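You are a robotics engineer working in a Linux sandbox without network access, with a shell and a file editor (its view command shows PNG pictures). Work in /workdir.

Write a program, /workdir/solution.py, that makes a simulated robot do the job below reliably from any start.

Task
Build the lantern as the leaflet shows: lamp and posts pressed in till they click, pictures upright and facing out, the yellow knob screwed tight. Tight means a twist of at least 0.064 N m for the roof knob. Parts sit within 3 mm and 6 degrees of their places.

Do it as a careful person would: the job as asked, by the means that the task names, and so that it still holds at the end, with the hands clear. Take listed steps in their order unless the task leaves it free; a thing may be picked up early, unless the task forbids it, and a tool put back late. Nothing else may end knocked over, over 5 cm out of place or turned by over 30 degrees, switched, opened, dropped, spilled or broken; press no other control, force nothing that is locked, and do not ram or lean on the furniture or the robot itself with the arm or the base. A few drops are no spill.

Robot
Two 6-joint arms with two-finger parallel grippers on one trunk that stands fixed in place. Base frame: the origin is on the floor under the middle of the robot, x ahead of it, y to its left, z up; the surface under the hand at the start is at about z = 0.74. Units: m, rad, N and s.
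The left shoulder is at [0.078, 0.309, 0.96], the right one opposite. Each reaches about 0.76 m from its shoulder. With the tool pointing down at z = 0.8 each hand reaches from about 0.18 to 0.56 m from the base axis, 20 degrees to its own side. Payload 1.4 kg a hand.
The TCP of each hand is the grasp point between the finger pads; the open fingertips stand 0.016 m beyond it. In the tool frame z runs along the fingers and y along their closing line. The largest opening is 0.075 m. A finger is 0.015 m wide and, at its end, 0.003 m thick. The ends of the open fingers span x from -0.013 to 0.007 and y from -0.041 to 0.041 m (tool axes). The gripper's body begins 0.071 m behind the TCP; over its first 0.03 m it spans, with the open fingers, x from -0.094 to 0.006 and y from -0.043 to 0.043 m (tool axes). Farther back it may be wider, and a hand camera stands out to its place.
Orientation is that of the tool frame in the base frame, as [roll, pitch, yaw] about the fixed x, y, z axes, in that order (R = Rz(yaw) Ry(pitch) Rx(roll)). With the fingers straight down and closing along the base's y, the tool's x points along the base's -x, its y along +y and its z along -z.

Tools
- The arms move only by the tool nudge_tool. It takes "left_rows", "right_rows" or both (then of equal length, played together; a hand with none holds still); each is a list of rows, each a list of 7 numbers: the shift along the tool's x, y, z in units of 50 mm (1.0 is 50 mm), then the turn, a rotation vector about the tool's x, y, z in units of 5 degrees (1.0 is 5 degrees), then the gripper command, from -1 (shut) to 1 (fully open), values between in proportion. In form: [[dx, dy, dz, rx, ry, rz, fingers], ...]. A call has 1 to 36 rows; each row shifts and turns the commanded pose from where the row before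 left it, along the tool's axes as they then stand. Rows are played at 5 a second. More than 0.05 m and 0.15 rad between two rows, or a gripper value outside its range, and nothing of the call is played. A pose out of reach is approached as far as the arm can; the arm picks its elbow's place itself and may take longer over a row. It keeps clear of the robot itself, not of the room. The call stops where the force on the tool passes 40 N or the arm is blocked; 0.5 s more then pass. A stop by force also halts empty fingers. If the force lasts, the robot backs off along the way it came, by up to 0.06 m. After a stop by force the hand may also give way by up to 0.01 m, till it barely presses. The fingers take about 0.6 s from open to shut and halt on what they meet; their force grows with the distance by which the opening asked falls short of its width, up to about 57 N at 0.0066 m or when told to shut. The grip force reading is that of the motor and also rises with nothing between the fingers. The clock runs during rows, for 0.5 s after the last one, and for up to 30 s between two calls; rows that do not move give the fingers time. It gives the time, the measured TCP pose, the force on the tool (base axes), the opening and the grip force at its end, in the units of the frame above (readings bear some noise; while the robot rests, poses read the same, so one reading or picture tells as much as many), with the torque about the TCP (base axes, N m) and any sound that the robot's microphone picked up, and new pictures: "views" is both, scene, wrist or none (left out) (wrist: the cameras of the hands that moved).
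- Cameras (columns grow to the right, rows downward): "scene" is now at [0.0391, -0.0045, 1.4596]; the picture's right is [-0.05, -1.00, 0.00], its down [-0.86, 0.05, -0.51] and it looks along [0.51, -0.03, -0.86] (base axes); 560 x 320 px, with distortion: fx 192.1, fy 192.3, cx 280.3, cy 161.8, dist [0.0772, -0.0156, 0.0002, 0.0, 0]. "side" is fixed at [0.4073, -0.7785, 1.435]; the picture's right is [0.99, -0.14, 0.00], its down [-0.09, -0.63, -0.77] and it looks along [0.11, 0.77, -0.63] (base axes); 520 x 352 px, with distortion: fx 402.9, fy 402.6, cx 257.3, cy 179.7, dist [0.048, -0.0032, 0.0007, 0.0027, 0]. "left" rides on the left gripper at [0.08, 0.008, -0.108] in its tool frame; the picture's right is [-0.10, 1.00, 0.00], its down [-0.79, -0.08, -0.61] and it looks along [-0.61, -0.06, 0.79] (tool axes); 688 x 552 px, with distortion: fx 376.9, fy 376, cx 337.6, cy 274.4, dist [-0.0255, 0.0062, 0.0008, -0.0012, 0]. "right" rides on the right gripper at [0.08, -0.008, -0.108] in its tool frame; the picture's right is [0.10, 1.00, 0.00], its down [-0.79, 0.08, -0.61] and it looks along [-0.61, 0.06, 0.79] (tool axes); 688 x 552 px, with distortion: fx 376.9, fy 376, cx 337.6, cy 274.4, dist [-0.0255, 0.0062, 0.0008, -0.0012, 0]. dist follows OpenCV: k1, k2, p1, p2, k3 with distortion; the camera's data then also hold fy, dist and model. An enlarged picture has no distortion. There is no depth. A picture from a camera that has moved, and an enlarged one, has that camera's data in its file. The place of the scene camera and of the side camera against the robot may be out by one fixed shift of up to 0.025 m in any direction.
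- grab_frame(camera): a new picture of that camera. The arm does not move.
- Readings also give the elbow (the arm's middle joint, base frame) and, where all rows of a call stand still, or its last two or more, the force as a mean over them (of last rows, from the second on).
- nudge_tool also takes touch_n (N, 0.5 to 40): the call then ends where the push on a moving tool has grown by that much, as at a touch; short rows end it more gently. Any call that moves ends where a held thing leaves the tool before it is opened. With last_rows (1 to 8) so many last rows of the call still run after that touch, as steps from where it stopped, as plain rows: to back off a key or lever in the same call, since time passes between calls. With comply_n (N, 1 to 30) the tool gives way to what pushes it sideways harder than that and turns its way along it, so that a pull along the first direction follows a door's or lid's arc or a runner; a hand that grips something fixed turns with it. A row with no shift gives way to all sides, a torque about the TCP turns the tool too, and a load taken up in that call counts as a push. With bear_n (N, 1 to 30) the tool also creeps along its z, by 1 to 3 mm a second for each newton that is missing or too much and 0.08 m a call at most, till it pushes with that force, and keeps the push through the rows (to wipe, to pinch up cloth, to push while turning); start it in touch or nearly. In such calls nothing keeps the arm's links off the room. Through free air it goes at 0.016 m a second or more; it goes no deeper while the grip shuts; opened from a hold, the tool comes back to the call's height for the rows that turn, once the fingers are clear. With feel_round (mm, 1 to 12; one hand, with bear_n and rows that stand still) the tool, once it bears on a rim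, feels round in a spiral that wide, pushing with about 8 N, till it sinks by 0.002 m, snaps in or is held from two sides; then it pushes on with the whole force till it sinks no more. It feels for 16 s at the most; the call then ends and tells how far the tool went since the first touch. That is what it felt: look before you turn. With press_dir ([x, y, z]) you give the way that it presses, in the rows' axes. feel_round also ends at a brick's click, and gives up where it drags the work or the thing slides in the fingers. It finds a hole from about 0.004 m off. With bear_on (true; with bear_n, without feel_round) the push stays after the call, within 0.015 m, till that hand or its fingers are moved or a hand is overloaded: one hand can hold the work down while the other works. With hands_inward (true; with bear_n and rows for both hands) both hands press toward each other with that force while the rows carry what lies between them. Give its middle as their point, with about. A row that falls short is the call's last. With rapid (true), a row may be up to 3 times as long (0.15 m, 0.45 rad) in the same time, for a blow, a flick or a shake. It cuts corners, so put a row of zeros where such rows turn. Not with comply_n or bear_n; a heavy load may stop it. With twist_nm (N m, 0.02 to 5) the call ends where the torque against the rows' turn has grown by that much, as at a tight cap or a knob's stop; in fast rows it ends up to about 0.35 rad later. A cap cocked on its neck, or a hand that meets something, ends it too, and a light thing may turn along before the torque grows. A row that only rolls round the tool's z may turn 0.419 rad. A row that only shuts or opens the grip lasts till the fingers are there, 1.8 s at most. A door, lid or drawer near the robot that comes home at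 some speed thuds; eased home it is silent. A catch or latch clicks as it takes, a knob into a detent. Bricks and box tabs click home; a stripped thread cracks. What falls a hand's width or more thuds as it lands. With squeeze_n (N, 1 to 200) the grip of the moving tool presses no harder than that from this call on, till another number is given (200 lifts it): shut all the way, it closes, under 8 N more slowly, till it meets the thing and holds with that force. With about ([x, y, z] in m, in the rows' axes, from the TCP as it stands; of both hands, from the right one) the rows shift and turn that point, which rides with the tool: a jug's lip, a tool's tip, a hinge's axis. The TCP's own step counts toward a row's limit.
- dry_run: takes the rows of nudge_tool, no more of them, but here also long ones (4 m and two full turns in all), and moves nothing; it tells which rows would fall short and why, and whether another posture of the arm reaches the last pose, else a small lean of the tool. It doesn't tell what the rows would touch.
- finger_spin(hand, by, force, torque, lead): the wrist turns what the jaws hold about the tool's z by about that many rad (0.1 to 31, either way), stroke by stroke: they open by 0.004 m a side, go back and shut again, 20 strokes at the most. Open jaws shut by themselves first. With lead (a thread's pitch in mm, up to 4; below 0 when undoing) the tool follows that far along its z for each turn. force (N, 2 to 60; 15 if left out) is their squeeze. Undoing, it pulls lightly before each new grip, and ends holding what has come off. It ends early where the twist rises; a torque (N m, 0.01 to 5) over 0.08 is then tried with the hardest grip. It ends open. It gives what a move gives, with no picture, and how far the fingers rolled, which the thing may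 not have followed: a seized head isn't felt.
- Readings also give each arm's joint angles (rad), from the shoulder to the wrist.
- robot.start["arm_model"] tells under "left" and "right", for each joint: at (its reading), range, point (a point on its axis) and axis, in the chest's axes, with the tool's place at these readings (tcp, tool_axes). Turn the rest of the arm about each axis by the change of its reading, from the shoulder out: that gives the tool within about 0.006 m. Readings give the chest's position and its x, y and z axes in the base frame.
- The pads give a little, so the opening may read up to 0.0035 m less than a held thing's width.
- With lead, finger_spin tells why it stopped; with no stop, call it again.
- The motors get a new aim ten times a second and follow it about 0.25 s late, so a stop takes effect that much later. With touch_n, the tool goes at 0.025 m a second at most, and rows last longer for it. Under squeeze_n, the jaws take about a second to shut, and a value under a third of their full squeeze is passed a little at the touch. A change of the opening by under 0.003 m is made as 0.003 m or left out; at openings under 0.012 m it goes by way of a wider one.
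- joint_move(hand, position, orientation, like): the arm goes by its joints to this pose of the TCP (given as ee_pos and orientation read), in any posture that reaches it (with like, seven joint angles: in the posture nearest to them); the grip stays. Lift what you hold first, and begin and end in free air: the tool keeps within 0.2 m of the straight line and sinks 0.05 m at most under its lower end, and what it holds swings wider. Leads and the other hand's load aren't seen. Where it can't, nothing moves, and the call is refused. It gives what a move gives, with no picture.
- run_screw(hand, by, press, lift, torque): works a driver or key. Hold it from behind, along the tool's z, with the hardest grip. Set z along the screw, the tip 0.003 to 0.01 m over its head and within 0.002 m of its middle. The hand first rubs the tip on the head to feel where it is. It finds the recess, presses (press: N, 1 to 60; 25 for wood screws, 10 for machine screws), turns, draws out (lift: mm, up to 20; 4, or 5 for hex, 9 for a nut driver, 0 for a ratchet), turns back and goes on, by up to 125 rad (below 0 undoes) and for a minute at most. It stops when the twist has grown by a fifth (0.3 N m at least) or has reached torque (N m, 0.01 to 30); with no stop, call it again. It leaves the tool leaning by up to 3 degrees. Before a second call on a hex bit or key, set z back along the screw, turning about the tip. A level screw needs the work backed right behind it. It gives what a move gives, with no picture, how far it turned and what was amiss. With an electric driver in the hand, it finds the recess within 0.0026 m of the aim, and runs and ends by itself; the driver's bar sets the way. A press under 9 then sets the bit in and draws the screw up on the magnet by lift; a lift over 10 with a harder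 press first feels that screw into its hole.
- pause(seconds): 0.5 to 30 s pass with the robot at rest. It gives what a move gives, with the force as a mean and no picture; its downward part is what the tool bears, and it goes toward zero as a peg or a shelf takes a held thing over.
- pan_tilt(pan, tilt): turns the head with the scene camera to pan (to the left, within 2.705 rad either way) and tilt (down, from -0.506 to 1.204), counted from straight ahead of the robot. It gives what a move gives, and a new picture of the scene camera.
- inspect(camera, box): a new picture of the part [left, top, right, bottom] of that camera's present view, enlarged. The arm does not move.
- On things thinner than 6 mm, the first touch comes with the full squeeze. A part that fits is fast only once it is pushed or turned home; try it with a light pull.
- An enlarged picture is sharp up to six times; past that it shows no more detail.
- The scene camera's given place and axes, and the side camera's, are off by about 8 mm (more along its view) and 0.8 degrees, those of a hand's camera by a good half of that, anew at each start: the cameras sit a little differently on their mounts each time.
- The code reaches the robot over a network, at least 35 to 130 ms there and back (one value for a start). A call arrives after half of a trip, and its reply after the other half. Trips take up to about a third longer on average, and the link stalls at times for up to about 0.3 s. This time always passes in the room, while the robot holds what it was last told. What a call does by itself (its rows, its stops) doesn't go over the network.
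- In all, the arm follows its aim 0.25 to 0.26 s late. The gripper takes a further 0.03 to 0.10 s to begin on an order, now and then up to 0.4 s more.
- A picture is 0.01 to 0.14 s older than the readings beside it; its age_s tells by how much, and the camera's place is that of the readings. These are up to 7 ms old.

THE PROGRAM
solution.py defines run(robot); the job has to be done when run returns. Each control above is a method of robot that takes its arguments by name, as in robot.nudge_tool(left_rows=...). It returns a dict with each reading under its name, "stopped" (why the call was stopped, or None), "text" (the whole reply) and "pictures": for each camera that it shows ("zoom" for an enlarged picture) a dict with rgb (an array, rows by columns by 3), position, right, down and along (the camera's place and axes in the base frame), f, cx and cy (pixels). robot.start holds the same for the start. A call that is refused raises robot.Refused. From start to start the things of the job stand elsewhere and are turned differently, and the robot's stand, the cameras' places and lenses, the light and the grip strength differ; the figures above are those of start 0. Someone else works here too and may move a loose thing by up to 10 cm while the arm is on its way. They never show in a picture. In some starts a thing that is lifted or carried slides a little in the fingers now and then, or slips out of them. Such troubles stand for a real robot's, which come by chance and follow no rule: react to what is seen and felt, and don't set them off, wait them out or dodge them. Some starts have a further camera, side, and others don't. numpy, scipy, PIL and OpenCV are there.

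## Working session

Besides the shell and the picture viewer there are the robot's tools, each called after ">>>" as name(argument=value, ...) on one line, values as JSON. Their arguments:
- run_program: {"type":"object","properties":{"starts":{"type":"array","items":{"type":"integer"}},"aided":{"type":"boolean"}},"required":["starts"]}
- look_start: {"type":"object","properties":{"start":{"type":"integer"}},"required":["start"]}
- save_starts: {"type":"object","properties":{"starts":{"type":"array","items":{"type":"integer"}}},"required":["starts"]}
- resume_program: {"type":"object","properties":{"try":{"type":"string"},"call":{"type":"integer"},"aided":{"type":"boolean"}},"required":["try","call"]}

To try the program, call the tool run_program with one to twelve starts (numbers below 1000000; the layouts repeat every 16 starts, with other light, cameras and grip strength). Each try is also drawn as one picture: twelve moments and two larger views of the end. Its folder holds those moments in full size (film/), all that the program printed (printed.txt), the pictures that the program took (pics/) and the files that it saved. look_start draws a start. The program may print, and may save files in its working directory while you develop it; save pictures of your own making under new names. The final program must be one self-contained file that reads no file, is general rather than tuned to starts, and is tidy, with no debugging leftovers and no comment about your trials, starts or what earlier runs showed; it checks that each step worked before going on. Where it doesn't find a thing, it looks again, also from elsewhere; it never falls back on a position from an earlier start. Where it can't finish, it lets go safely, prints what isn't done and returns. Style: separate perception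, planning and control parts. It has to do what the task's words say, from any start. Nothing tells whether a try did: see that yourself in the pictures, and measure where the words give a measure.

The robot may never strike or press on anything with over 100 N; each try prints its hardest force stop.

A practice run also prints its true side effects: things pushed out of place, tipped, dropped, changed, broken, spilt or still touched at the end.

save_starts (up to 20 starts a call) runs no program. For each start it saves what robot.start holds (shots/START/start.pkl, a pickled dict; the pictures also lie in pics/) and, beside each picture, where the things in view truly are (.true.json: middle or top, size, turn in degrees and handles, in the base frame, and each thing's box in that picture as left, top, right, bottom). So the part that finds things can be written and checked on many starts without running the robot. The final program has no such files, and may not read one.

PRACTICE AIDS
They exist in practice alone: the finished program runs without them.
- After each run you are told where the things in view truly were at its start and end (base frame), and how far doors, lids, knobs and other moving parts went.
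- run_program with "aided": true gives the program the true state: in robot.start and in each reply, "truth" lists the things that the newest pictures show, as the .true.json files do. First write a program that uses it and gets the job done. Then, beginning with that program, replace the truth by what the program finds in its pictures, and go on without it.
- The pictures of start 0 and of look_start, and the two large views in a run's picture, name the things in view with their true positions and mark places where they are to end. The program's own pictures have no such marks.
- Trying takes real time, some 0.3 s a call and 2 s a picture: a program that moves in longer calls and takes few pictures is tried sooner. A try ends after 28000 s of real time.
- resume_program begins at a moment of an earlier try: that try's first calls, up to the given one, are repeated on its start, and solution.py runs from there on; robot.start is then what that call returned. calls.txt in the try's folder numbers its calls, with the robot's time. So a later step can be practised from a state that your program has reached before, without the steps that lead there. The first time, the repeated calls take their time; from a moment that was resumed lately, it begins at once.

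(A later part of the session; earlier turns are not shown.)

```bash
cd /workdir && cat src/i_task.py
```

```text
# ---------------------------------------------------------------- the job

GENTLE, FIRM = 20, 200
TIGHT = 0.15


class Builder:
    """Carries out the leaflet's steps, checking each before the next."""

    def __init__(self, robot):
        self.robot = robot
        self.move = self.origin = None
        self.forget()

    def forget(self):
        self.world = World(self.robot.start)
        self.eyes = Eyes(self.robot, self.world)
        self.planner = Planner(self.world)
        self.arms = {hand: Arm(self.robot, self.world, hand) for hand in self.world.hands.values()}

    # ---- getting to know the table

    def survey(self):
        """Finds the kit and learns the arms' errors from its large parts, which have to stay put meanwhile."""
        self.forget()
        world, eyes = self.world, self.eyes
        for arm in self.arms.values():
            arm.take_over(self.robot.pause(seconds=0.5))
            arm.withdraw()
        view = eyes.mount_head()
        for thing in (world.leaflet, world.roof, world.base, world.post_rack, world.panel_rack, world.stand,
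                      world.lamp, world.knob):
            eyes.find(view, thing)
        eyes.map_table(view)
        marks = [thing for thing in (world.base, world.roof) if thing.known]
        if not marks:
            raise Setback('the kit is not in sight')
        for arm in self.arms.values():
            self.calibrate(arm, marks)
            if any(eyes.look('scene', [mark])[0] is False for mark in marks):
                raise Setback('a part was moved while the arms were being checked')

    def calibrate(self, arm, marks):
        """Looks at the marks with a hand's camera, from unlike postures."""
        hand, mounted = arm.hand, self.eyes.mount_wrist(arm.side)
        nearest = min(marks, key=lambda thing: norm(thing.middle - hand.chain.foot))
        visited = []
        for margin in (60, 45, 35, 30):
            mark = nearest if len(visited) % 2 else marks[0]
            postures = self.planner.viewpoints(hand, mark.middle, margin * MM)
            if postures:
                visited.append(max(postures, key=lambda q: min([norm(q - old) for old in visited],
                                                               default=-norm(q - hand.q))))
                arm.travel(visited[-1], 0.8 * margin * MM)
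                mounted = mounted or self.eyes.mount_wrist(arm.side)
                view = self.eyes.picture(arm.side)
                for thing in [mark] + [other for other in marks if other is not mark]:
                    self.eyes.measure(view, thing)
        arm.park()

    def take_stock(self):
        world = self.world
        for thing in (world.base, world.roof, world.post_rack, world.panel_rack, world.lamp, world.knob):
            if not thing.known:
                self.locate(thing)
        self.eyes.find_pictures(world.panels)
        self.planner.choose_site()

    def park(self, but=None):
        for arm in self.arms.values():
            if arm is not but:
                arm.park()

    def spot(self, thing):
        """Checks with the head's camera that a thing is where it was, and else looks over the table for it."""
        if not thing.known or self.eyes.look('scene', [thing])[0] is False:
            self.park()
            thing.known = self.in_berth(thing) or self.eyes.find(self.eyes.picture('scene'), thing)
        return thing.known

    def in_berth(self, part):
        """Whether a lost part has fallen into a seat or slot that it was over."""
        last = part.frame()
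        for holder, seats in berths(self.world, part):
            fitting = Fitting(part, holder, seats, last.T)
            if fitting.aside() < 12 * MM:
                fitting.assume(0, spread((1, 1, 5), 3))
                if self.eyes.look('scene', [part])[0]:
                    return True
                part.put(last)
        return False

    def locate(self, thing):
        if not self.spot(thing):
            self.search(thing)

    def review(self, but=None):
        """Checks on the loose things, which someone else may have moved."""
        for thing in self.world.loose:
            if thing.parent is None and thing is not but:
                self.spot(thing)

    def search(self, thing):
        """Looks with the hands' cameras, first where the head's camera doesn't see bare table."""
        world, eyes = self.world, self.eyes
        reach = np.min([np.linalg.norm((SPOTS - hand.chain.foot)[..., :2], axis=2) for hand in self.arms], axis=0)
        free = np.all([reach < 0.62, eyes.inset(SPOTS) > 0.01, (np.indices(reach.shape) % 2).all(0)]
                      + [flat_distance(SPOTS, other) > 0.01 for other in world.known()], axis=0)
        spots, chance = SPOTS[free] + EZ * 15 * MM, np.where(eyes.wooden(eyes.picture('scene')), 0.03, 1.0)[free]
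        nearness = np.exp(-((spots[:, None] - spots) ** 2).sum(-1) / 0.08 ** 2)
        for _ in range(8):
            focus = (nearness @ chance).argmax()
            hand = self.planner.nearest_hand(spots[focus])
            mount = world.cameras[hand.side].local
            sights = [(q, eyes.in_sight(hand.side, hand.forward(q) @ mount, spots, 15 * MM)[1])
                      for q in self.planner.viewpoints(hand, spots[focus], 25 * MM)]
            if sights:
                q, seen = max(sights, key=lambda sight: (chance * nearness[focus] ** 0.3)[sight[1]].sum())
                self.park(but=self.arms[hand])
                self.arms[hand].open(WIDEST)
                self.arms[hand].travel(q, 20 * MM)
                if eyes.find(eyes.picture(hand.side), thing):
                    return self.park()
                chance[seen] *= 0.1
            chance *= 1 - 0.5 * nearness[focus]
        raise Setback('the %s is nowhere to be seen' % thing.kind.name)

    def study_peg(self, lamp):
        """Looks at the loose lamp's square peg, as its round body doesn't tell how that is turned."""
        arm = self.arms[self.planner.nearest_hand(lamp.middle)]
        self.park(but=arm)
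        for _ in range(2):
            if (q := self.planner.peg_view(arm.hand, lamp)) is None:
                return
            arm.open(WIDEST)
            arm.travel(q)
            lamp.loosen(spread(0, (0, 0, 30)), lamp.T)
            self.confirm(arm, lamp)
            if not self.eyes.reverse_lamp(arm.side, lamp):
                return

    def confirm(self, arm, thing):
        """Measures a thing from close by; if it isn't there, the plan for it has to be made anew."""
        if self.sight(arm.side, [thing])[0] is False and not thing.fitted:
            thing.known = thing.parent is None and self.eyes.find(self.eyes.picture(arm.side), thing)
            raise Setback('the %s is not where it was' % thing.kind.name)

    # ---- handling parts

    def reach_for(self, thing, move):
        """Brings the open fingers round a part, aiming by close looks at it; returns the arm."""
        arm, grasp = self.arms[move.hand], move.grasp
        relative = inv(footing(thing.T)) @ grasp.tool
        self.park(but=arm)
        arm.open(grasp.width + grasp.gape)
        arm.travel(arm.posture(raised(grasp.tool, APPROACH)))
        arm.part = thing
        self.confirm(arm, thing)
        arm.settle(raised(footing(thing.T) @ relative, APPROACH - 10 * MM), 2.5 * MM)
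        arm.line(raised(footing(thing.T) @ relative, 10 * MM), pace=0.3)
        arm.settle(footing(thing.T) @ relative, 1.3 * MM)
        self.eyes.look(arm.side, [thing])
        arm.settle(footing(thing.T) @ relative, 1.3 * MM)
        return arm

    def pick(self, thing, move):
        """Takes hold of a part; returns the arm."""
        arm = self.reach_for(thing, move)
        self.move, self.origin = move, thing.T
        if not -min(5, move.grasp.width / 2) < arm.close(GENTLE, FIRM) - move.grasp.width < 4:
            arm.open(max(move.grasp.width, arm.hand.width / MM) + move.grasp.gape)
            thing.known = thing.fitted
            raise Setback('the grip on the %s failed' % thing.kind.name)
        thing.attach(arm.hand)
        thing.local = squared_up(thing.kind, thing.local)
        thing.loosen(spread((0.4, 1, 0.4), (2, 1, 2)), arm.hand.T)
        return arm

    def let_go(self, arm, part, gape):
        """Opens and lifts the hand; returns what was set down."""
        arm.relax()
        arm.open(arm.hand.width / MM + gape)
        lowest = self.world.release(part)
        arm.rise(APPROACH)
        return lowest

    def sight(self, camera, things):
        """Measures things; one that is not just where it is expected is looked for round about."""
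        seen = self.eyes.look(camera, things)
        for k, thing in enumerate(things):
            if seen[k] is False and (not thing.fitted or thing.parent in self.arms):
                thing.loosen(spread(4, 4), pose(thing.middle))
                seen[k] = self.eyes.look(camera, [thing], 20 * MM)[0]
        return seen

    def check_hold(self, arm, part, *others):
        """Measures how a part sits in the fingers, and other things with it."""
        if not arm.holds():
            raise Setback('the %s slipped out of the fingers' % part.kind.name)
        part.loosen(spread(0.1, 0.3), arm.hand.T)
        return self.sight(arm.side, [part, *others])

    def put_down(self, arm, part, goal):
        """Sets a held part on the table, or the base that hangs from it."""
        arm.travel(arm.posture(raised(setting(part.kind, goal, part.local), 25 * MM)))
        self.check_hold(arm, part)
        tool = setting(part.kind, goal, part.local)
        arm.settle(raised(tool, 8 * MM), 3 * MM)
        arm.sink((arm.hand.T - tool)[2, 3] + 2 * MM)
        resting = self.let_go(arm, part, 14)
        resting.loosen(spread(2, 10 if resting is part else 4), pose(resting.middle))
        resting.rest()
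        resting.known = self.eyes.look(arm.side, [resting])[0] is not False

    def fetch(self, part, goals, rise=0.0):
        """Picks a part up so that it can go to one of goals(), turning it on the table first if need be.

        A part that lay on its side and is still held after a setback is laid back and taken anew.
        """
        for _ in range(4):
            fresh = part.parent not in self.arms
            if fresh:
                if part.parent is None or not part.known:
                    self.review(but=part)
                    self.locate(part)
                if part.kind is LAMP and part.parent is None:
                    self.study_peg(part)
                self.pick(part, self.planner.next_move(part, goals(), rise)).rise(APPROACH)
            arm = self.arms[part.parent]
            self.check_hold(arm, part)
            if not self.move.final:
                self.put_down(arm, part, self.move.goal)
            elif not fresh and not is_upright(self.origin):
                self.put_down(arm, part, self.origin)
            else:
                onward = self.planner.onward(part, goals(), rise, self.move.grasp.width)
                return arm, (onward if np.isfinite(onward.cost) else self.move).goal
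        raise Setback('the %s does not come to hand' % part.kind.name)

    def shift(self, part, way):
        """Brings a loose part to a free spot, where it rests in the given way."""
        arm, goal = self.fetch(part, lambda: self.planner.resting_places(part, way))
        self.put_down(arm, part, goal)

    # ---- fitting parts

    def watch(self, arm, fitting):
        """Measures a held part against its seat."""
        part, target = fitting.part, fitting.target
        guides = [post for post in self.world.posts
                  if part.kind is PANEL and norm((post.local - fitting.seat)[:3, 3]) < 1.2 * CORNER * MM]
        if not any(self.check_hold(arm, part, target, *guides)[1:]) and self.sight('scene', [target, part])[0] is False:
            raise Setback('the %s is not where it was' % target.kind.name)

    def watch_after_touch(self, arm, fitting):
        self.world.jostle(0.5, 1)
        fitting.part.loosen(spread(0.3, 1), arm.hand.T)
        self.watch(arm, fitting)

    def insert(self, arm, fitting):
        """Lines a held part up over its seat and starts it in."""
        arm.travel(arm.posture(fitting.tool(fitting.entry + HOVER)))
        for _ in range(4):
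            self.watch(arm, fitting)
            for _ in range(5):
                arm.settle(fitting.tool(fitting.entry + 3 * MM), 0.7 * MM, fitting.foot())
                self.watch(arm, fitting)
                if fitting.aside() < 1.0 * MM:
                    break
            arm.sink(fitting.height() - fitting.entry + 4 * MM)
            touch = arm.hand.T
            for force in (3, 5):
                if fitting.height() > fitting.entry - 6 * MM:
                    arm.push(force, fitting.foot())
            self.watch_after_touch(arm, fitting)
            if not fitting.entered() and fitting.aside() < 1.8 * MM:
                arm.wiggle(raised(touch, -3 * MM), fitting.foot())
                self.watch_after_touch(arm, fitting)
            if fitting.entered():
                return
            arm.relax()
            arm.rise(10 * MM)
        raise Setback('the %s does not go in' % fitting.part.kind.name)

    def start_in(self, part):
        """Brings a part to a vacant seat of the lantern and starts it in, unless it stands in one already."""
        target, seats = berths(self.world, part)[0]
        if not part.known:
            self.locate(part)
        fitting = Fitting(part, target, seats, part.T)
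        if not fitting.entered():
            self.locate(self.world.base)
            arm, goal = self.fetch(part, lambda: [target.T @ seat for seat in seats], fitting.entry)
            fitting, part.clicked = Fitting(part, target, seats, goal), False
            self.insert(arm, fitting)
        return fitting

    def hold_from_above(self, fitting):
        """Returns an arm that holds a started part so that it can push it home."""
        part = fitting.part
        if part.parent in self.arms and tilt_of(part.local) < 145 * DEG:
            self.leave(fitting)
        return self.arms.get(part.parent) or self.pick(part, self.planner.next_move(part, [part.T]))

    def leave(self, fitting):
        """Lets go of a part in its seat and measures where it has stayed."""
        part, height = fitting.part, fitting.height()
        arm = self.arms[part.parent]
        self.let_go(arm, part, 12)
        fitting.assume(height, spread((0.7, 0.7, 1.5), 1.5))
        self.world.jostle(1, 1)
        part.known = any(self.sight(camera, [fitting.target, part])[1] for camera in (arm.side, 'scene'))
        if not (part.clicked or fitting.entered()):
            raise Setback('the %s has not stayed in its seat' % part.kind.name)

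    def press(self, arm, part):
        """Presses a held part ever harder till it clicks."""
        for force in (6, 12, 17, 22, 26, 30, 34):
            if not part.clicked:
                arm.push(force, apply(part.local, part.kind.feet.mean(0)))

    def plug(self, part):
        """Presses the lamp or a post into a hole of the base."""
        fitting = self.start_in(part)
        arm = self.hold_from_above(fitting)
        with suppress(Setback):
            self.press(arm, part)
        if not part.clicked:
            self.world.mishaps.append(arm.hand.T)
        self.leave(fitting)
        if not (part.clicked or fitting.seated(0.4 * MM)):
            raise Setback('the %s has not clicked' % part.kind.name)
        fitting.assume(0, spread(0.25, 0.4))
        part.known = part.clicked = part.fitted = True

    def slide_in(self, part):
        """Lowers a panel down its grooves, or the roof over the posts."""
        fitting = self.start_in(part)
        if part.parent in self.arms or not fitting.seated(2 * MM):
            arm = self.hold_from_above(fitting)
            for _ in range(6):
                if fitting.height() > 8 * MM:
                    arm.line(fitting.tool(max(fitting.height() - 45 * MM, 0)), pace=0.15, free=False)
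                    self.watch(arm, fitting)
            for force in (3, 5):
                arm.push(force, fitting.foot())
            self.leave(fitting)
        if not fitting.seated(2 * MM):
            raise Setback('the %s is not all the way down' % part.kind.name)
        part.fitted = True

    def screw(self, fitting):
        """Turns the knob down its stud, stroke by stroke, till it is seated and twice refuses a firm twist."""
        knob = fitting.part
        arm = self.reach_for(knob, self.planner.next_move(knob, [knob.T]))
        yaws, home = self.planner.stroke(arm.hand, knob), yaw_of(arm.hand.T)
        heights, refusals = [], 0
        while not knob.fitted:
            self.swing(arm, knob, yaws, yaws[0])
            fitting.assume(fitting.height(), spread((0.2, 0.2, 1), 0.3))
            self.world.jostle(*((2, 3) if fitting.seated(1.5 * MM) else (0.5, 1)))
            knob.known = self.sight(arm.side, [fitting.target, knob])[1] is not False
            heights.append(fitting.height())
            if not knob.known or len(heights) > 5 and heights[-1] > heights[-6] - 0.4 * MM:
                raise Setback('the knob does not go down')
            arm.settle(on_knob(knob, yaws[0]), 1.1 * MM, np.zeros(3))
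            arm.close(15)
            refusals = 0 if arm.turn([on_knob(knob, yaw) for yaw in yaws[1:]], TIGHT) > 0.5 else refusals + 1
            knob.fitted = refusals > 1 and fitting.seated(1 * MM)
            arm.relax()
        self.swing(arm, knob, yaws, home)
        arm.rise(APPROACH)

    def swing(self, arm, knob, yaws, yaw):
        """Takes the open fingers round the knob to another heading of the stroke."""
        arm.open(KNOB.width + 20)
        now = np.mean(yaws) + wrap(yaw_of(arm.hand.T) - np.mean(yaws))
        headings = np.linspace(now, yaw, int(abs(yaw - now) / 0.12) + 2)
        arm.glide([arm.posture(raised(on_knob(knob, heading), 2 * MM)) for heading in headings])

    # ---- the leaflet's steps

    def fit_lamp(self):
        if not self.world.lamp.fitted:
            self.plug(self.world.lamp)

    def clear_site(self):
        self.review()
        for part in (self.world.roof, self.world.knob):
            if part.parent in self.arms:
                self.put_down(self.arms[part.parent], part, self.move.goal)
            elif part.known and flat_distance(self.planner.site[:3, 3], part) < SITE_RADIUS:
                self.shift(part, way_of(part))

    def lift_base(self):
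        base, lamp = self.world.base, self.world.lamp
        self.fit_lamp()
        self.clear_site()
        self.locate(base)
        goals = [self.planner.site @ spin @ lamp.local for spin in BASE.spins]
        arm = self.pick(lamp, self.planner.next_move(lamp, goals))
        self.press(arm, lamp)
        base.attach(lamp)
        base.loosen(spread(1.5, 2), base.T)
        arm.rise(25 * MM)

    def carry_base(self):
        """Lifts the base by its lamp, which tries the lamp's hold, and sets it where both arms reach over it."""
        base, lamp = self.world.base, self.world.lamp
        astray = min(distance_between(base.T, self.planner.site @ spin) for spin in BASE.spins)
        if base.parent is None and astray > 20 * MM:
            self.lift_base()
        if base.parent is lamp:
            arm = self.arms[lamp.parent]
            if self.check_hold(arm, lamp, base)[1] is False or not lamp.clicked:
                base.attach(None)
                base.known = lamp.fitted = lamp.clicked = False
                raise Setback('the lamp came out of the base')
            self.put_down(arm, lamp, self.move.goal)
        self.fit_lamp()
        self.clear_site()

    def fit_post(self):
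        self.plug(next(post for post in self.world.posts if not post.fitted))

    def fit_panel(self):
        waiting = [panel for panel in self.world.panels if not panel.fitted]
        self.slide_in(min(waiting, key=lambda panel: (panel.parent is self.world.panel_rack, panel.middle[0])))

    def fit_roof(self):
        self.slide_in(self.world.roof)

    def fit_knob(self):
        knob = self.world.knob
        if not knob.known:
            self.locate(knob)
        if not is_upright(knob.T) or knob.parent in self.arms and tilt_of(knob.local) < 160 * DEG:
            self.shift(knob, np.eye(4))
        fitting = self.start_in(knob)
        if knob.parent in self.arms:
            self.leave(fitting)
        self.screw(fitting)

    def steps(self):
        return ([('looking over the table', self.survey), ('finding the parts', self.take_stock),
                 ('the lamp', self.fit_lamp), ('the base', self.carry_base)]
                + [('post %d' % k, self.fit_post) for k in (1, 2, 3, 4)]
                + [('panel %d' % k, self.fit_panel) for k in (1, 2, 3, 4)]
                + [('the roof', self.fit_roof), ('the knob', self.fit_knob)])

    # ---- when things go wrong

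    def recover(self):
        """Takes the strain off the arms, notes what they have lost and lifts them clear."""
        for hand, arm in self.arms.items():
            part = self.world.held_by(hand)
            if part or self.world.cameras and not arm.parked():
                arm.take_over(self.robot.pause(seconds=1.0))
                self.world.mishaps.append(hand.T)
                if part and not arm.holds():
                    self.world.release(part).known, part = False, None
                if not part and arm.grip == -1:
                    arm.open(hand.width / MM + 12)
                if not (part and part.clicked) and hand.T[2, 3] < TABLE + 0.21:
                    arm.rise(APPROACH)

    def attempt(self, step, tries=8):
        for count in range(tries):
            try:
                if count:
                    self.recover()
                step()
                return True
            except (Setback, self.robot.Refused) as trouble:
                print('Setback:', trouble)
        return False

    def stand_clear(self):
        """Puts back whatever is still held and parks both arms."""
        for hand, arm in self.arms.items():
            if part := self.world.held_by(hand):
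                self.put_down(arm, part, self.origin)
        self.park()


def run(robot):
    builder = Builder(robot)
    left = builder.steps()
    while left and builder.attempt(left[0][1]):
        left.pop(0)
    if not builder.attempt(builder.stand_clear):
        left.append(('taking the hands clear', None))
    print('Not done: %s.' % ', '.join(name for name, _ in left) if left else 'The lantern is built.')
```

```bash
cd /workdir && cat src/h_arm.py && cat src/e_world.py
```

```text
# ---------------------------------------------------------------- control

STIFFNESS = np.array([80, 80, 80, 9, 9, 9.0])
RUN_UP = np.array([10, 10, 10, 10, 0, 0]) * 1e-3
HINGES = np.array([0, 1, 1, 1, 0, 0])
GRAIN = np.repeat([1e-4, 1e-3], 3)
WIDEST = 75


class Friction:
    """How far each joint's aim has to lead the joint: a bias, and a band that turns with its way."""

    SCATTER = np.array([1, 2, 2.5, 3, 3, 3]) * 1e-3

    def __init__(self):
        self.values = np.c_[np.zeros(6), np.array([4, 12, 6, 7, 9, 7]) * 1e-3]
        self.P = np.tile(np.diag([0.01, 0.004]) ** 2, (6, 1, 1))

    def lead(self, way):
        return self.values[:, 0] + way * self.values[:, 1]

    def learn(self, way, lead, travel):
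        h = np.c_[np.ones(6), way]
        Ph = np.einsum('jab,jb->ja', self.P, h) * (way != 0)[:, None]
        gain = Ph / ((Ph * h).sum(1) + self.SCATTER ** 2)[:, None]
        self.values += gain * (lead - self.lead(way))[:, None]
        self.P -= gain[:, :, None] * Ph[:, None, :]
        self.P += np.diag([0.001 + 0.003 * min(travel / 0.3, 1), 0.0003]) ** 2 * (way != 0)[:, None, None]


class Arm:
    """Moves one hand to true poses, leading its soft joints by what they lag."""

    def __init__(self, robot, world, hand):
        self.robot, self.world, self.hand = robot, world, hand
        self.side, self.chain = hand.side, hand.chain
        self.friction = Friction()
        self.way = np.zeros(6)
        self.grip, self.shut_width = 1.0, 0.0
        self.aim = self.part = None

    def sense(self, reply):
        """Takes in the readings; joint angles and tool pose together are finer than either."""
        q = np.delete(reply[self.side + '_joint angles'], 2)
        R = Rotation.from_euler('xyz', reply[self.side + '_orientation']).as_matrix()
        T = self.chain.forward(q)
        weight = np.repeat([4.0, 0.6], 3)
        miss = np.r_[reply[self.side + '_ee_pos'] - T[:3, 3], rotvec(R @ T[:3, :3].T)] * weight
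        rows = self.chain.jacobian(q) * weight[:, None]
        q = q + np.linalg.solve(rows.T @ rows + np.eye(6), rows.T @ miss)
        self.hand.arrive(q, self.way.copy(), reply[self.side + '_width'])
        for sound in re.findall('snap|click|pop', str(reply.get('heard'))) if self.part else ():
            self.part.clicked = sound != 'pop'
            self.part.fitted &= self.part.clicked

    def take_over(self, reply):
        """Commands the pose that the hand is in, so that later rows start from a known aim."""
        self.sense(reply)
        self.aim = self.chain.forward(self.hand.q + self.friction.lead(0))
        angles = Rotation.from_matrix(self.aim[:3, :3]).as_euler('xyz')
        with suppress(self.robot.Refused):
            self.sense(self.robot.joint_move(hand=self.side, position=self.aim[:3, 3].tolist(),
                                             orientation=angles.tolist()))

    def send(self, aims, **options):
        """Plays these commanded poses, in rows as fine as the robot takes them; returns the last reply."""
        steps = []
        for a, b in zip([self.aim] + aims, aims):
            n = int(max(norm(part) for part in (twist(inv(a) @ b) / spread(48, 8)).reshape(2, 3))) + 1
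            steps += [blend(a, b, (k + 1) / n) for k in range(n)]
        for first in range(0, len(steps), 36):
            rows, aim = [], self.aim
            for step in steps[first:first + 36]:
                row = (twist(inv(aim) @ step) / GRAIN).round() * GRAIN
                rows.append((row / spread(50, 5)).tolist() + [self.grip])
                aim = aim @ untwist(row)
            reply = self.robot.nudge_tool(**{self.side + '_rows': rows}, **options)
            self.aim = aim
            self.sense(reply)
            if reply['stopped'] or 'out of reach' in reply['text']:
                self.take_over(reply)
                raise Setback('the %s arm was stopped: %s' % (self.side, reply['stopped'] or 'out of reach'))

    def ease(self, aim):
        self.hand.bear(1)
        self.send([blend(self.aim, aim, s) for s in (0.3, 0.7, 0.93, 1)])

    def lag(self):
        aim = self.chain.inverse(self.aim)
        return self.friction.lead(self.way) if aim is None else aim - self.hand.q

    def weight(self):
        return sum(thing.kind.weight for thing in self.world.with_riders(self.hand))

    def burden(self, q, press=0.0):
        """The lead that bears the weight of what the hand carries, and presses down with a force."""
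        return (self.weight() - press) * self.chain.jacobian(q)[2] / STIFFNESS

    def lead(self, q, moving, press=0.0):
        aim = q + self.friction.lead(self.way * moving) + self.burden(q, press)
        return self.chain.forward(np.clip(aim, self.chain.range[:, 0] + 0.01, self.chain.range[:, 1] - 0.01))

    def glide(self, postures, free=True, press=0.0, **options):
        """Moves through these postures, one for each row; in free air it learns the lag."""
        last = self.hand.q
        travel = abs(np.array(postures) - last).max(0)
        aims = []
        for q in postures:
            self.way = np.clip(self.way + (q - last) / 0.002, -1, 1)
            aims.append(self.lead(q, travel > 0, press))
            last = q
        self.hand.bear(self.weight() / 6 if free else 1)
        self.send(aims + aims[-1:], **options)
        if free:
            if norm(self.chain.forward(last)[:3, 3] - self.chain.forward(self.hand.q)[:3, 3]) > 0.04:
                self.relax()
                raise Setback('the %s arm met something' % self.side)
            self.friction.learn(self.way * (travel > 0), self.lag() - self.burden(last), travel.max())

    def follow(self, *legs, pace=1.0, free=True):
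        """Moves through each leg's postures, easing in and out."""
        postures = [self.hand.q]
        for leg in legs:
            path = np.vstack([np.linspace(a, b, 6) for a, b in zip(postures[-1:] + leg, leg)])
            tools = [self.chain.forward(q) for q in path]
            steps = np.array([twist(inv(a) @ b) / spread(30, 6) for a, b in zip(tools, tools[1:])])
            run = np.r_[0, np.linalg.norm(steps.reshape(-1, 2, 3), axis=2).max(1).cumsum()] / pace
            postures += [np.array([np.interp(run[-1] * s * s * (3 - 2 * s), run, joint) for joint in path.T])
                         for s in np.linspace(0, 1, int(1.4 * run[-1]) + 4)[1:]]
        self.glide(postures[1:], free)

    def posture(self, T):
        q = self.hand.inverse(T)
        if q is None or self.chain.room(q) < -0.01:
            raise Setback('out of the %s arm\'s reach' % self.side)
        return q

    def straight(self, start, goal):
        n = int(distance_between(start, goal) / 0.008) + 1
        return [self.posture(blend(start, goal, (k + 1) / n)) for k in range(n)]

    def line(self, T, **how):
        self.follow(self.straight(self.hand.T, T), **how)

    def rise(self, height):
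        """Goes straight up, as far as the arm allows."""
        space = Space(self.world, self.hand)
        while height > 5 * MM and space.room(self.hand.inverse(raised(self.hand.T, height))) < 0:
            height -= 3 * MM
        self.line(raised(self.hand.T, height), pace=0.4)

    def load(self):
        """Points on whatever the hand carries, in its frame."""
        back = inv(self.hand.T)
        return np.vstack([np.zeros((0, 3))] + [apply(back @ thing.T, thing.kind.skin)
                                               for thing in self.world.with_riders(self.hand)])

    def travel(self, q, margin=15 * MM):
        space = Space(self.world, self.hand, self.world.with_riders(self.hand))
        self.follow(space.route(self.hand.q, q, self.hand.width / MM, self.load(), margin))

    def upward(self, T):
        """How the joints turn for each metre that the tool rises from T."""
        return (self.posture(T) - self.posture(raised(T, -MM))) / MM * HINGES

    def settle(self, T, tolerance, point=PAD, tries=6):
        """Comes down to T until this point of the tool stands true: always alike, so that friction repeats."""
        up = self.upward(T) * 10 * MM
        up = np.copysign(np.maximum(abs(up), RUN_UP), up + 0.0)
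        weight = np.repeat([1.0, 0.02], 3)
        for attempt in range(tries):
            here = self.hand.T
            miss = np.r_[apply(T, point) - apply(here, point), rotvec(T @ inv(here))]
            askew = attempt < 3 and norm(miss[3:] * (1, 1, 1.4)) > 0.8 * DEG + 10 * tolerance
            if askew or norm(miss[:2]) > 5 * MM or abs(miss[2]) > 15 * MM:
                goal = self.posture(T)
            elif norm(miss[:3] * (1, 1, 0.4)) > tolerance:
                rows = self.hand.jacobian(point) * weight[:, None] * (RUN_UP > 0)
                goal = self.hand.q + np.linalg.lstsq(rows, miss * weight, rcond=None)[0] * (RUN_UP > 0)
            else:
                return
            self.glide([(self.hand.q + goal + up) / 2] + [goal + up * s * s for s in np.linspace(1, 0, 11)])

    def sink(self, depth):
        """Goes on down slowly from where it settled."""
        aim, step = self.hand.q + self.lag(), self.upward(self.hand.T)
        self.hand.bear(1)
        self.send([self.chain.forward(aim - step * s) for s in np.linspace(0, depth, int(abs(depth) / MM) + 3)[1:]])

    def push(self, force, point):
        """Presses down at a point of the tool, whatever the joints' friction takes."""
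        self.ease(self.lead(self.hand.q - force * self.hand.jacobian(point)[2] / STIFFNESS, HINGES))

    def wiggle(self, T, point):
        """Bears down while a point of the tool circles and rocks about its place at T."""
        pivot = pose(apply(T, point))
        sways = [spread(3, 4) * np.sin(a / 4) * (np.cos(a), np.sin(a), 0, 0, 0, np.sin(1.5 * a))
                 for a in np.linspace(0, 4 * np.pi, 33)]
        self.glide([self.posture(pivot @ untwist(sway) @ inv(pivot) @ T) for sway in sways], free=False, press=5.0)

    def turn(self, tools, torque):
        """Turns a screw cap through these tool poses, bearing on it, till it resists that hard; tells how far."""
        start = self.hand.T
        try:
            self.glide([self.posture(T) for T in tools], free=False, press=3.0, twist_nm=torque)
        except Setback as stop:
            if 'torque' not in str(stop):
                raise
        return norm(rotvec(inv(start) @ self.hand.T))

    def relax(self):
        """Stops pressing on anything."""
        self.ease(self.chain.forward(self.hand.q + self.friction.lead(0)))

    def open(self, mm):
        grip = 2 * min(mm, WIDEST) / WIDEST - 1
        if grip != self.grip:
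            self.grip = grip
            self.send([self.aim] * 2)

    def close(self, *forces):
        """Shuts with each of these forces in turn; tells the opening in mm."""
        self.grip = -1.0
        for force in forces:
            self.send([self.aim] * 2, squeeze_n=force)
        self.shut_width = self.hand.width
        return self.hand.width / MM

    def holds(self):
        return self.grip == -1 and self.hand.width > 0.55 * self.shut_width

    def withdraw(self):
        """Parks without knowing the room: in and up first, then round to the side."""
        bearing = np.arctan2(*(self.hand.T[:3, 3] - self.chain.foot)[1::-1])
        self.follow([self.posture(parking(self.hand, bearing))], [self.posture(parking(self.hand))])

    def parked(self):
        return distance_between(self.hand.T, parking(self.hand)) < 0.04

    def park(self):
        if not self.parked():
            self.travel(self.posture(parking(self.hand)))


# ---------------------------------------------------------------- perception: where everything is

UNKNOWNS = 186
SPOTS = np.array([[(x / 100, y / 100, TABLE) for y in range(-75, 76)] for x in range(12, 81)])


class Frame:
    """A pose, and how a small twist of it depends on the unknowns."""

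    def __init__(self, T, J=None):
        self.T, self.J = T, np.zeros((6, UNKNOWNS)) if J is None else J

    def __matmul__(self, other):
        other = other if isinstance(other, Frame) else Frame(other)
        return Frame(self.T @ other.T, adjoint(inv(other.T)) @ self.J + other.J)

    def inverse(self):
        return Frame(inv(self.T), -adjoint(self.T) @ self.J)


class Belief:
    """One Kalman filter over the poses of all things and the errors of the arms and cameras."""

    def __init__(self):
        self.P = np.zeros((UNKNOWNS, UNKNOWNS))
        self.owners = []

    def enrol(self, owner, sigma):
        first = self.owners[-1].index.stop if self.owners else 0
        owner.index = slice(first, first + len(sigma))
        self.owners.append(owner)
        self.loosen(owner.index, np.diag(sigma))

    def loosen(self, index, root):
        self.P[index, index] += root @ root.T

    def rewrite(self, index, J):
        """Makes some unknowns a linear function of all."""
        self.P[index] = J @ self.P
        self.P[:, index] = self.P @ J.T

    def covariance(self, frame):
        return frame.J @ self.P @ frame.J.T

    def surprise(self, H, residual, noise):
        return float(residual @ np.linalg.solve(H @ self.P @ H.T + noise, residual))

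    def update(self, H, residual, noise):
        gain = np.linalg.solve(H @ self.P @ H.T + noise, H @ self.P).T
        keep = np.eye(UNKNOWNS) - gain @ H
        self.P = keep @ self.P @ keep.T + gain @ noise @ gain.T
        for owner in self.owners:
            owner.correct(gain[owner.index] @ residual)

    def pin(self, frame, target, sigma):
        """Takes in that a frame is known to stand at the target."""
        self.update(frame.J, twist(inv(frame.T) @ target), np.diag(sigma ** 2))


class Body:
    """Something rigid that stands in the room or rides on a parent."""

    def __init__(self, belief, local, sigma, parent=None, kind=None):
        self.belief, self.local, self.parent, self.kind = belief, local, parent, kind
        self.known = self.clicked = self.fitted = False
        belief.enrol(self, sigma)

    def correct(self, step):
        self.local = self.local @ untwist(step)

    @property
    def T(self):
        return self.local if self.parent is None else self.parent.T @ self.local

    @property
    def middle(self):
        return apply(self.T, self.kind.shape.middle)

    def frame(self, seen_from=None):
        frame = Frame(self.local, np.eye(UNKNOWNS)[self.index])
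        frame = frame if self.parent is None else self.parent.frame() @ frame
        return frame if seen_from is None else seen_from.frame().inverse() @ frame

    def put(self, frame, parent=None):
        self.local, self.parent = frame.T, parent
        self.belief.rewrite(self.index, frame.J)

    def attach(self, parent):
        self.put(self.frame(parent), parent)

    def loosen(self, sigma, axes):
        """Allows that it has moved by about sigma along and about the given axes."""
        self.belief.loosen(self.index, adjoint(inv(self.T) @ axes) * sigma)

    def rides_on(self, other):
        return self.parent is other or isinstance(self.parent, Body) and self.parent.rides_on(other)

    def rest(self):
        """Takes in that it lies on the table in the nearest of its ways."""
        T = self.T
        way = min(self.kind.rests, key=lambda way: abs(tilt_of(way) - tilt_of(T)))
        on_side = tilt_of(way) > 0.2
        heading = T[:3, 2] if on_side else T[:3, 0]
        level = turn(EZ * angle_about(EZ, way[:3, 2 if on_side else 0], heading))
        pivot = apply(inv(way), way[2, 3] * EZ)
        grip = pose(pivot, rot(cross(EZ, T[:3, :3].T @ (level @ way)[:3, 2])).T @ T[:3, :3].T @ level[:3, :3])
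        target = pose([*apply(T, pivot)[:2], TABLE + way[2, 3]], level)
        sigma = spread((500, 500, 0.5), (90, 2, 90)) if on_side else spread((500, 500, 0.2), (0.15, 0.15, 90))
        self.belief.pin(self.frame() @ grip, target, sigma)


class Hand:
    """Where a hand truly is, given its motors' angles: zero errors, sag, play, a wandering rest and bend by load."""

    OFFSET = np.array([20, 25, 25, 45, 35, 45]) * 1e-3
    SAG = np.array([0, 30, 40, 80, 80, 50]) * 1e-3
    PLAY = np.array([2.5, 1, 1, 3, 4, 4]) * 1e-3
    WANDER = np.array([1, 1, 1.5, 3, 3, 3]) * 1e-3
    FLEX = np.array([3, 8, 8, 10, 8, 5]) * 1e-3

    def __init__(self, belief, side, chain):
        self.belief, self.side, self.chain = belief, side, chain
        self.foot = Body(belief, pose(chain.foot), spread(6, 1.2))
        self.errors = np.zeros((5, 6))
        belief.enrol(self, np.r_[self.OFFSET, self.SAG, self.PLAY, self.WANDER, np.zeros(6)])
        self.q, self.way, self.width, self.strain = chain.at, np.zeros(6), 0.075, 0
        self.T = self.forward(self.q)

    def correct(self, step):
        self.errors += step.reshape(5, 6)
        self.T = self.forward(self.q)

    def causes(self, q):
        T, points, axes = self.chain.links(q)
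        levers = cross(axes.T, (apply(T, (-0.044, 0, -0.1)) - points).T)[2]
        return np.array([np.ones(6), levers, self.way, np.ones(6), np.ones(6)])

    def bend(self, q):
        return (self.causes(q) * self.errors).sum(0)

    def stance(self):
        return self.foot.T @ pose(-self.chain.foot)

    def forward(self, q):
        return self.stance() @ self.chain.forward(q + self.bend(q))

    def inverse(self, T):
        """Motor angles that truly put the tool at T, or None."""
        q = self.chain.inverse(inv(self.stance()) @ T)
        return None if q is None else q - self.bend(q - self.errors[0])

    def jacobian(self, point):
        """How a point of the tool truly moves, and how the tool turns, with each joint."""
        q = self.q + self.bend(self.q)
        return np.kron(np.eye(2), self.foot.T[:3, :3]) @ self.chain.jacobian(q, apply(self.chain.forward(q), point))

    def frame(self):
        causes = self.causes(self.q)
        q = self.q + self.bend(self.q)
        T = self.chain.forward(q)
        slopes = np.kron(np.eye(2), T[:3, :3].T) @ self.chain.jacobian(q)
        J = np.zeros((6, UNKNOWNS))
        J[:, self.index] = np.tile(slopes, 5) * causes.ravel()
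        return self.foot.frame() @ Frame(pose(-self.chain.foot) @ T, J)

    def fade(self, row, keep, sigma):
        """Keeps only a share of one row of errors; the rest is unknown anew."""
        index = slice(self.index.start + 6 * row, self.index.start + 6 * row + 6)
        self.errors[row] *= keep
        self.belief.rewrite(index, (np.eye(UNKNOWNS)[index].T * keep).T)
        self.belief.loosen(index, np.diag(sigma * np.sqrt(1 - keep ** 2)))

    def bear(self, strain):
        """Allows for the arm's bend: strain runs from 0 when it is free and empty to 1 when it presses."""
        if strain != self.strain or strain == 1:
            self.fade(4, 0.7 * (strain == self.strain), self.FLEX * strain)
        self.strain = strain

    def arrive(self, q, way, width):
        travel = abs(q - self.q).max()
        change = (travel / 0.4 + 0.01) * (travel > 0.0015) + 0.15 * abs(way - self.way) ** 2
        self.fade(3, np.exp(-change), self.WANDER)
        self.q, self.way, self.width = q, way, width
        self.T = self.forward(q)

    def limbs(self, q):
        """Poses of the tool and of the arm's three long links."""
        T, points, axes = self.chain.links(q + self.errors[0] + self.errors[3])
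        along = unit(np.diff(points[1:5], axis=0))
        links = [pose(p, np.array([cross(axes[1], z), axes[1], z]).T) for p, z in zip(points[1:4], along)]
        return self.forward(q), [self.stance() @ link for link in links]

    def pieces(self, q):
        T, links = self.limbs(q)
        return [(fingers(round(self.width / MM)), T), (PALM, T), (CAMERA_MOUNT, T)] + list(zip(LINKS, links))


class World:
    """The hands, the cameras and the things of the job."""

    def __init__(self, start):
        self.belief = Belief()
        chest = pose(start['chest position'], np.array(start['chest axes']).T)
        self.hands = {side: Hand(self.belief, side, Chain(start['arm_model'][side], chest))
                      for side in ('left', 'right')}
        self.cameras = {}
        self.elbow_room = np.zeros(SPOTS.shape[:2])
        self.things, self.mishaps = [], []
        self.leaflet, self.base, self.roof, self.post_rack, self.panel_rack, self.stand, self.lamp, self.knob = map(
            self.add, (LEAFLET, BASE, ROOF, POST_RACK, PANEL_RACK, STAND, LAMP, KNOB))
        self.loose = self.base, self.roof, self.lamp, self.knob
        self.posts, self.panels = self.fill(self.post_rack, POST), self.fill(self.panel_rack, PANEL)

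    def add(self, kind):
        self.things.append(Body(self.belief, np.eye(4), np.zeros(6), kind=kind))
        return self.things[-1]

    def fill(self, rack, kind):
        parts = [self.add(kind) for _ in rack.kind.slots]
        for part, slot in zip(parts, rack.kind.slots):
            part.put(Frame(slot), rack)
            part.loosen(spread((0.5, 0.5, 0.3), 1), part.T)
            part.known = True
        return parts

    def known(self):
        return [thing for thing in self.things if thing.known and getattr(thing.parent, 'known', True)]

    def held_by(self, hand):
        return next((thing for thing in self.things if thing.parent is hand), None)

    def with_riders(self, carrier):
        return [thing for thing in self.known() if thing is carrier or thing.rides_on(carrier)]

    def jostle(self, mm, degrees):
        """Allows that the base has slid on the table."""
        self.base.loosen(spread((mm, mm, 0), (0, 0, degrees)), self.base.T)

    def release(self, part):
        """Notes that a part is out of the hand; returns it, or the base if that hung from it."""
        lowest = self.base if self.base.parent is part else part
        lowest.attach(None)
        if lowest is not part:
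            part.attach(lowest)
        return lowest
```

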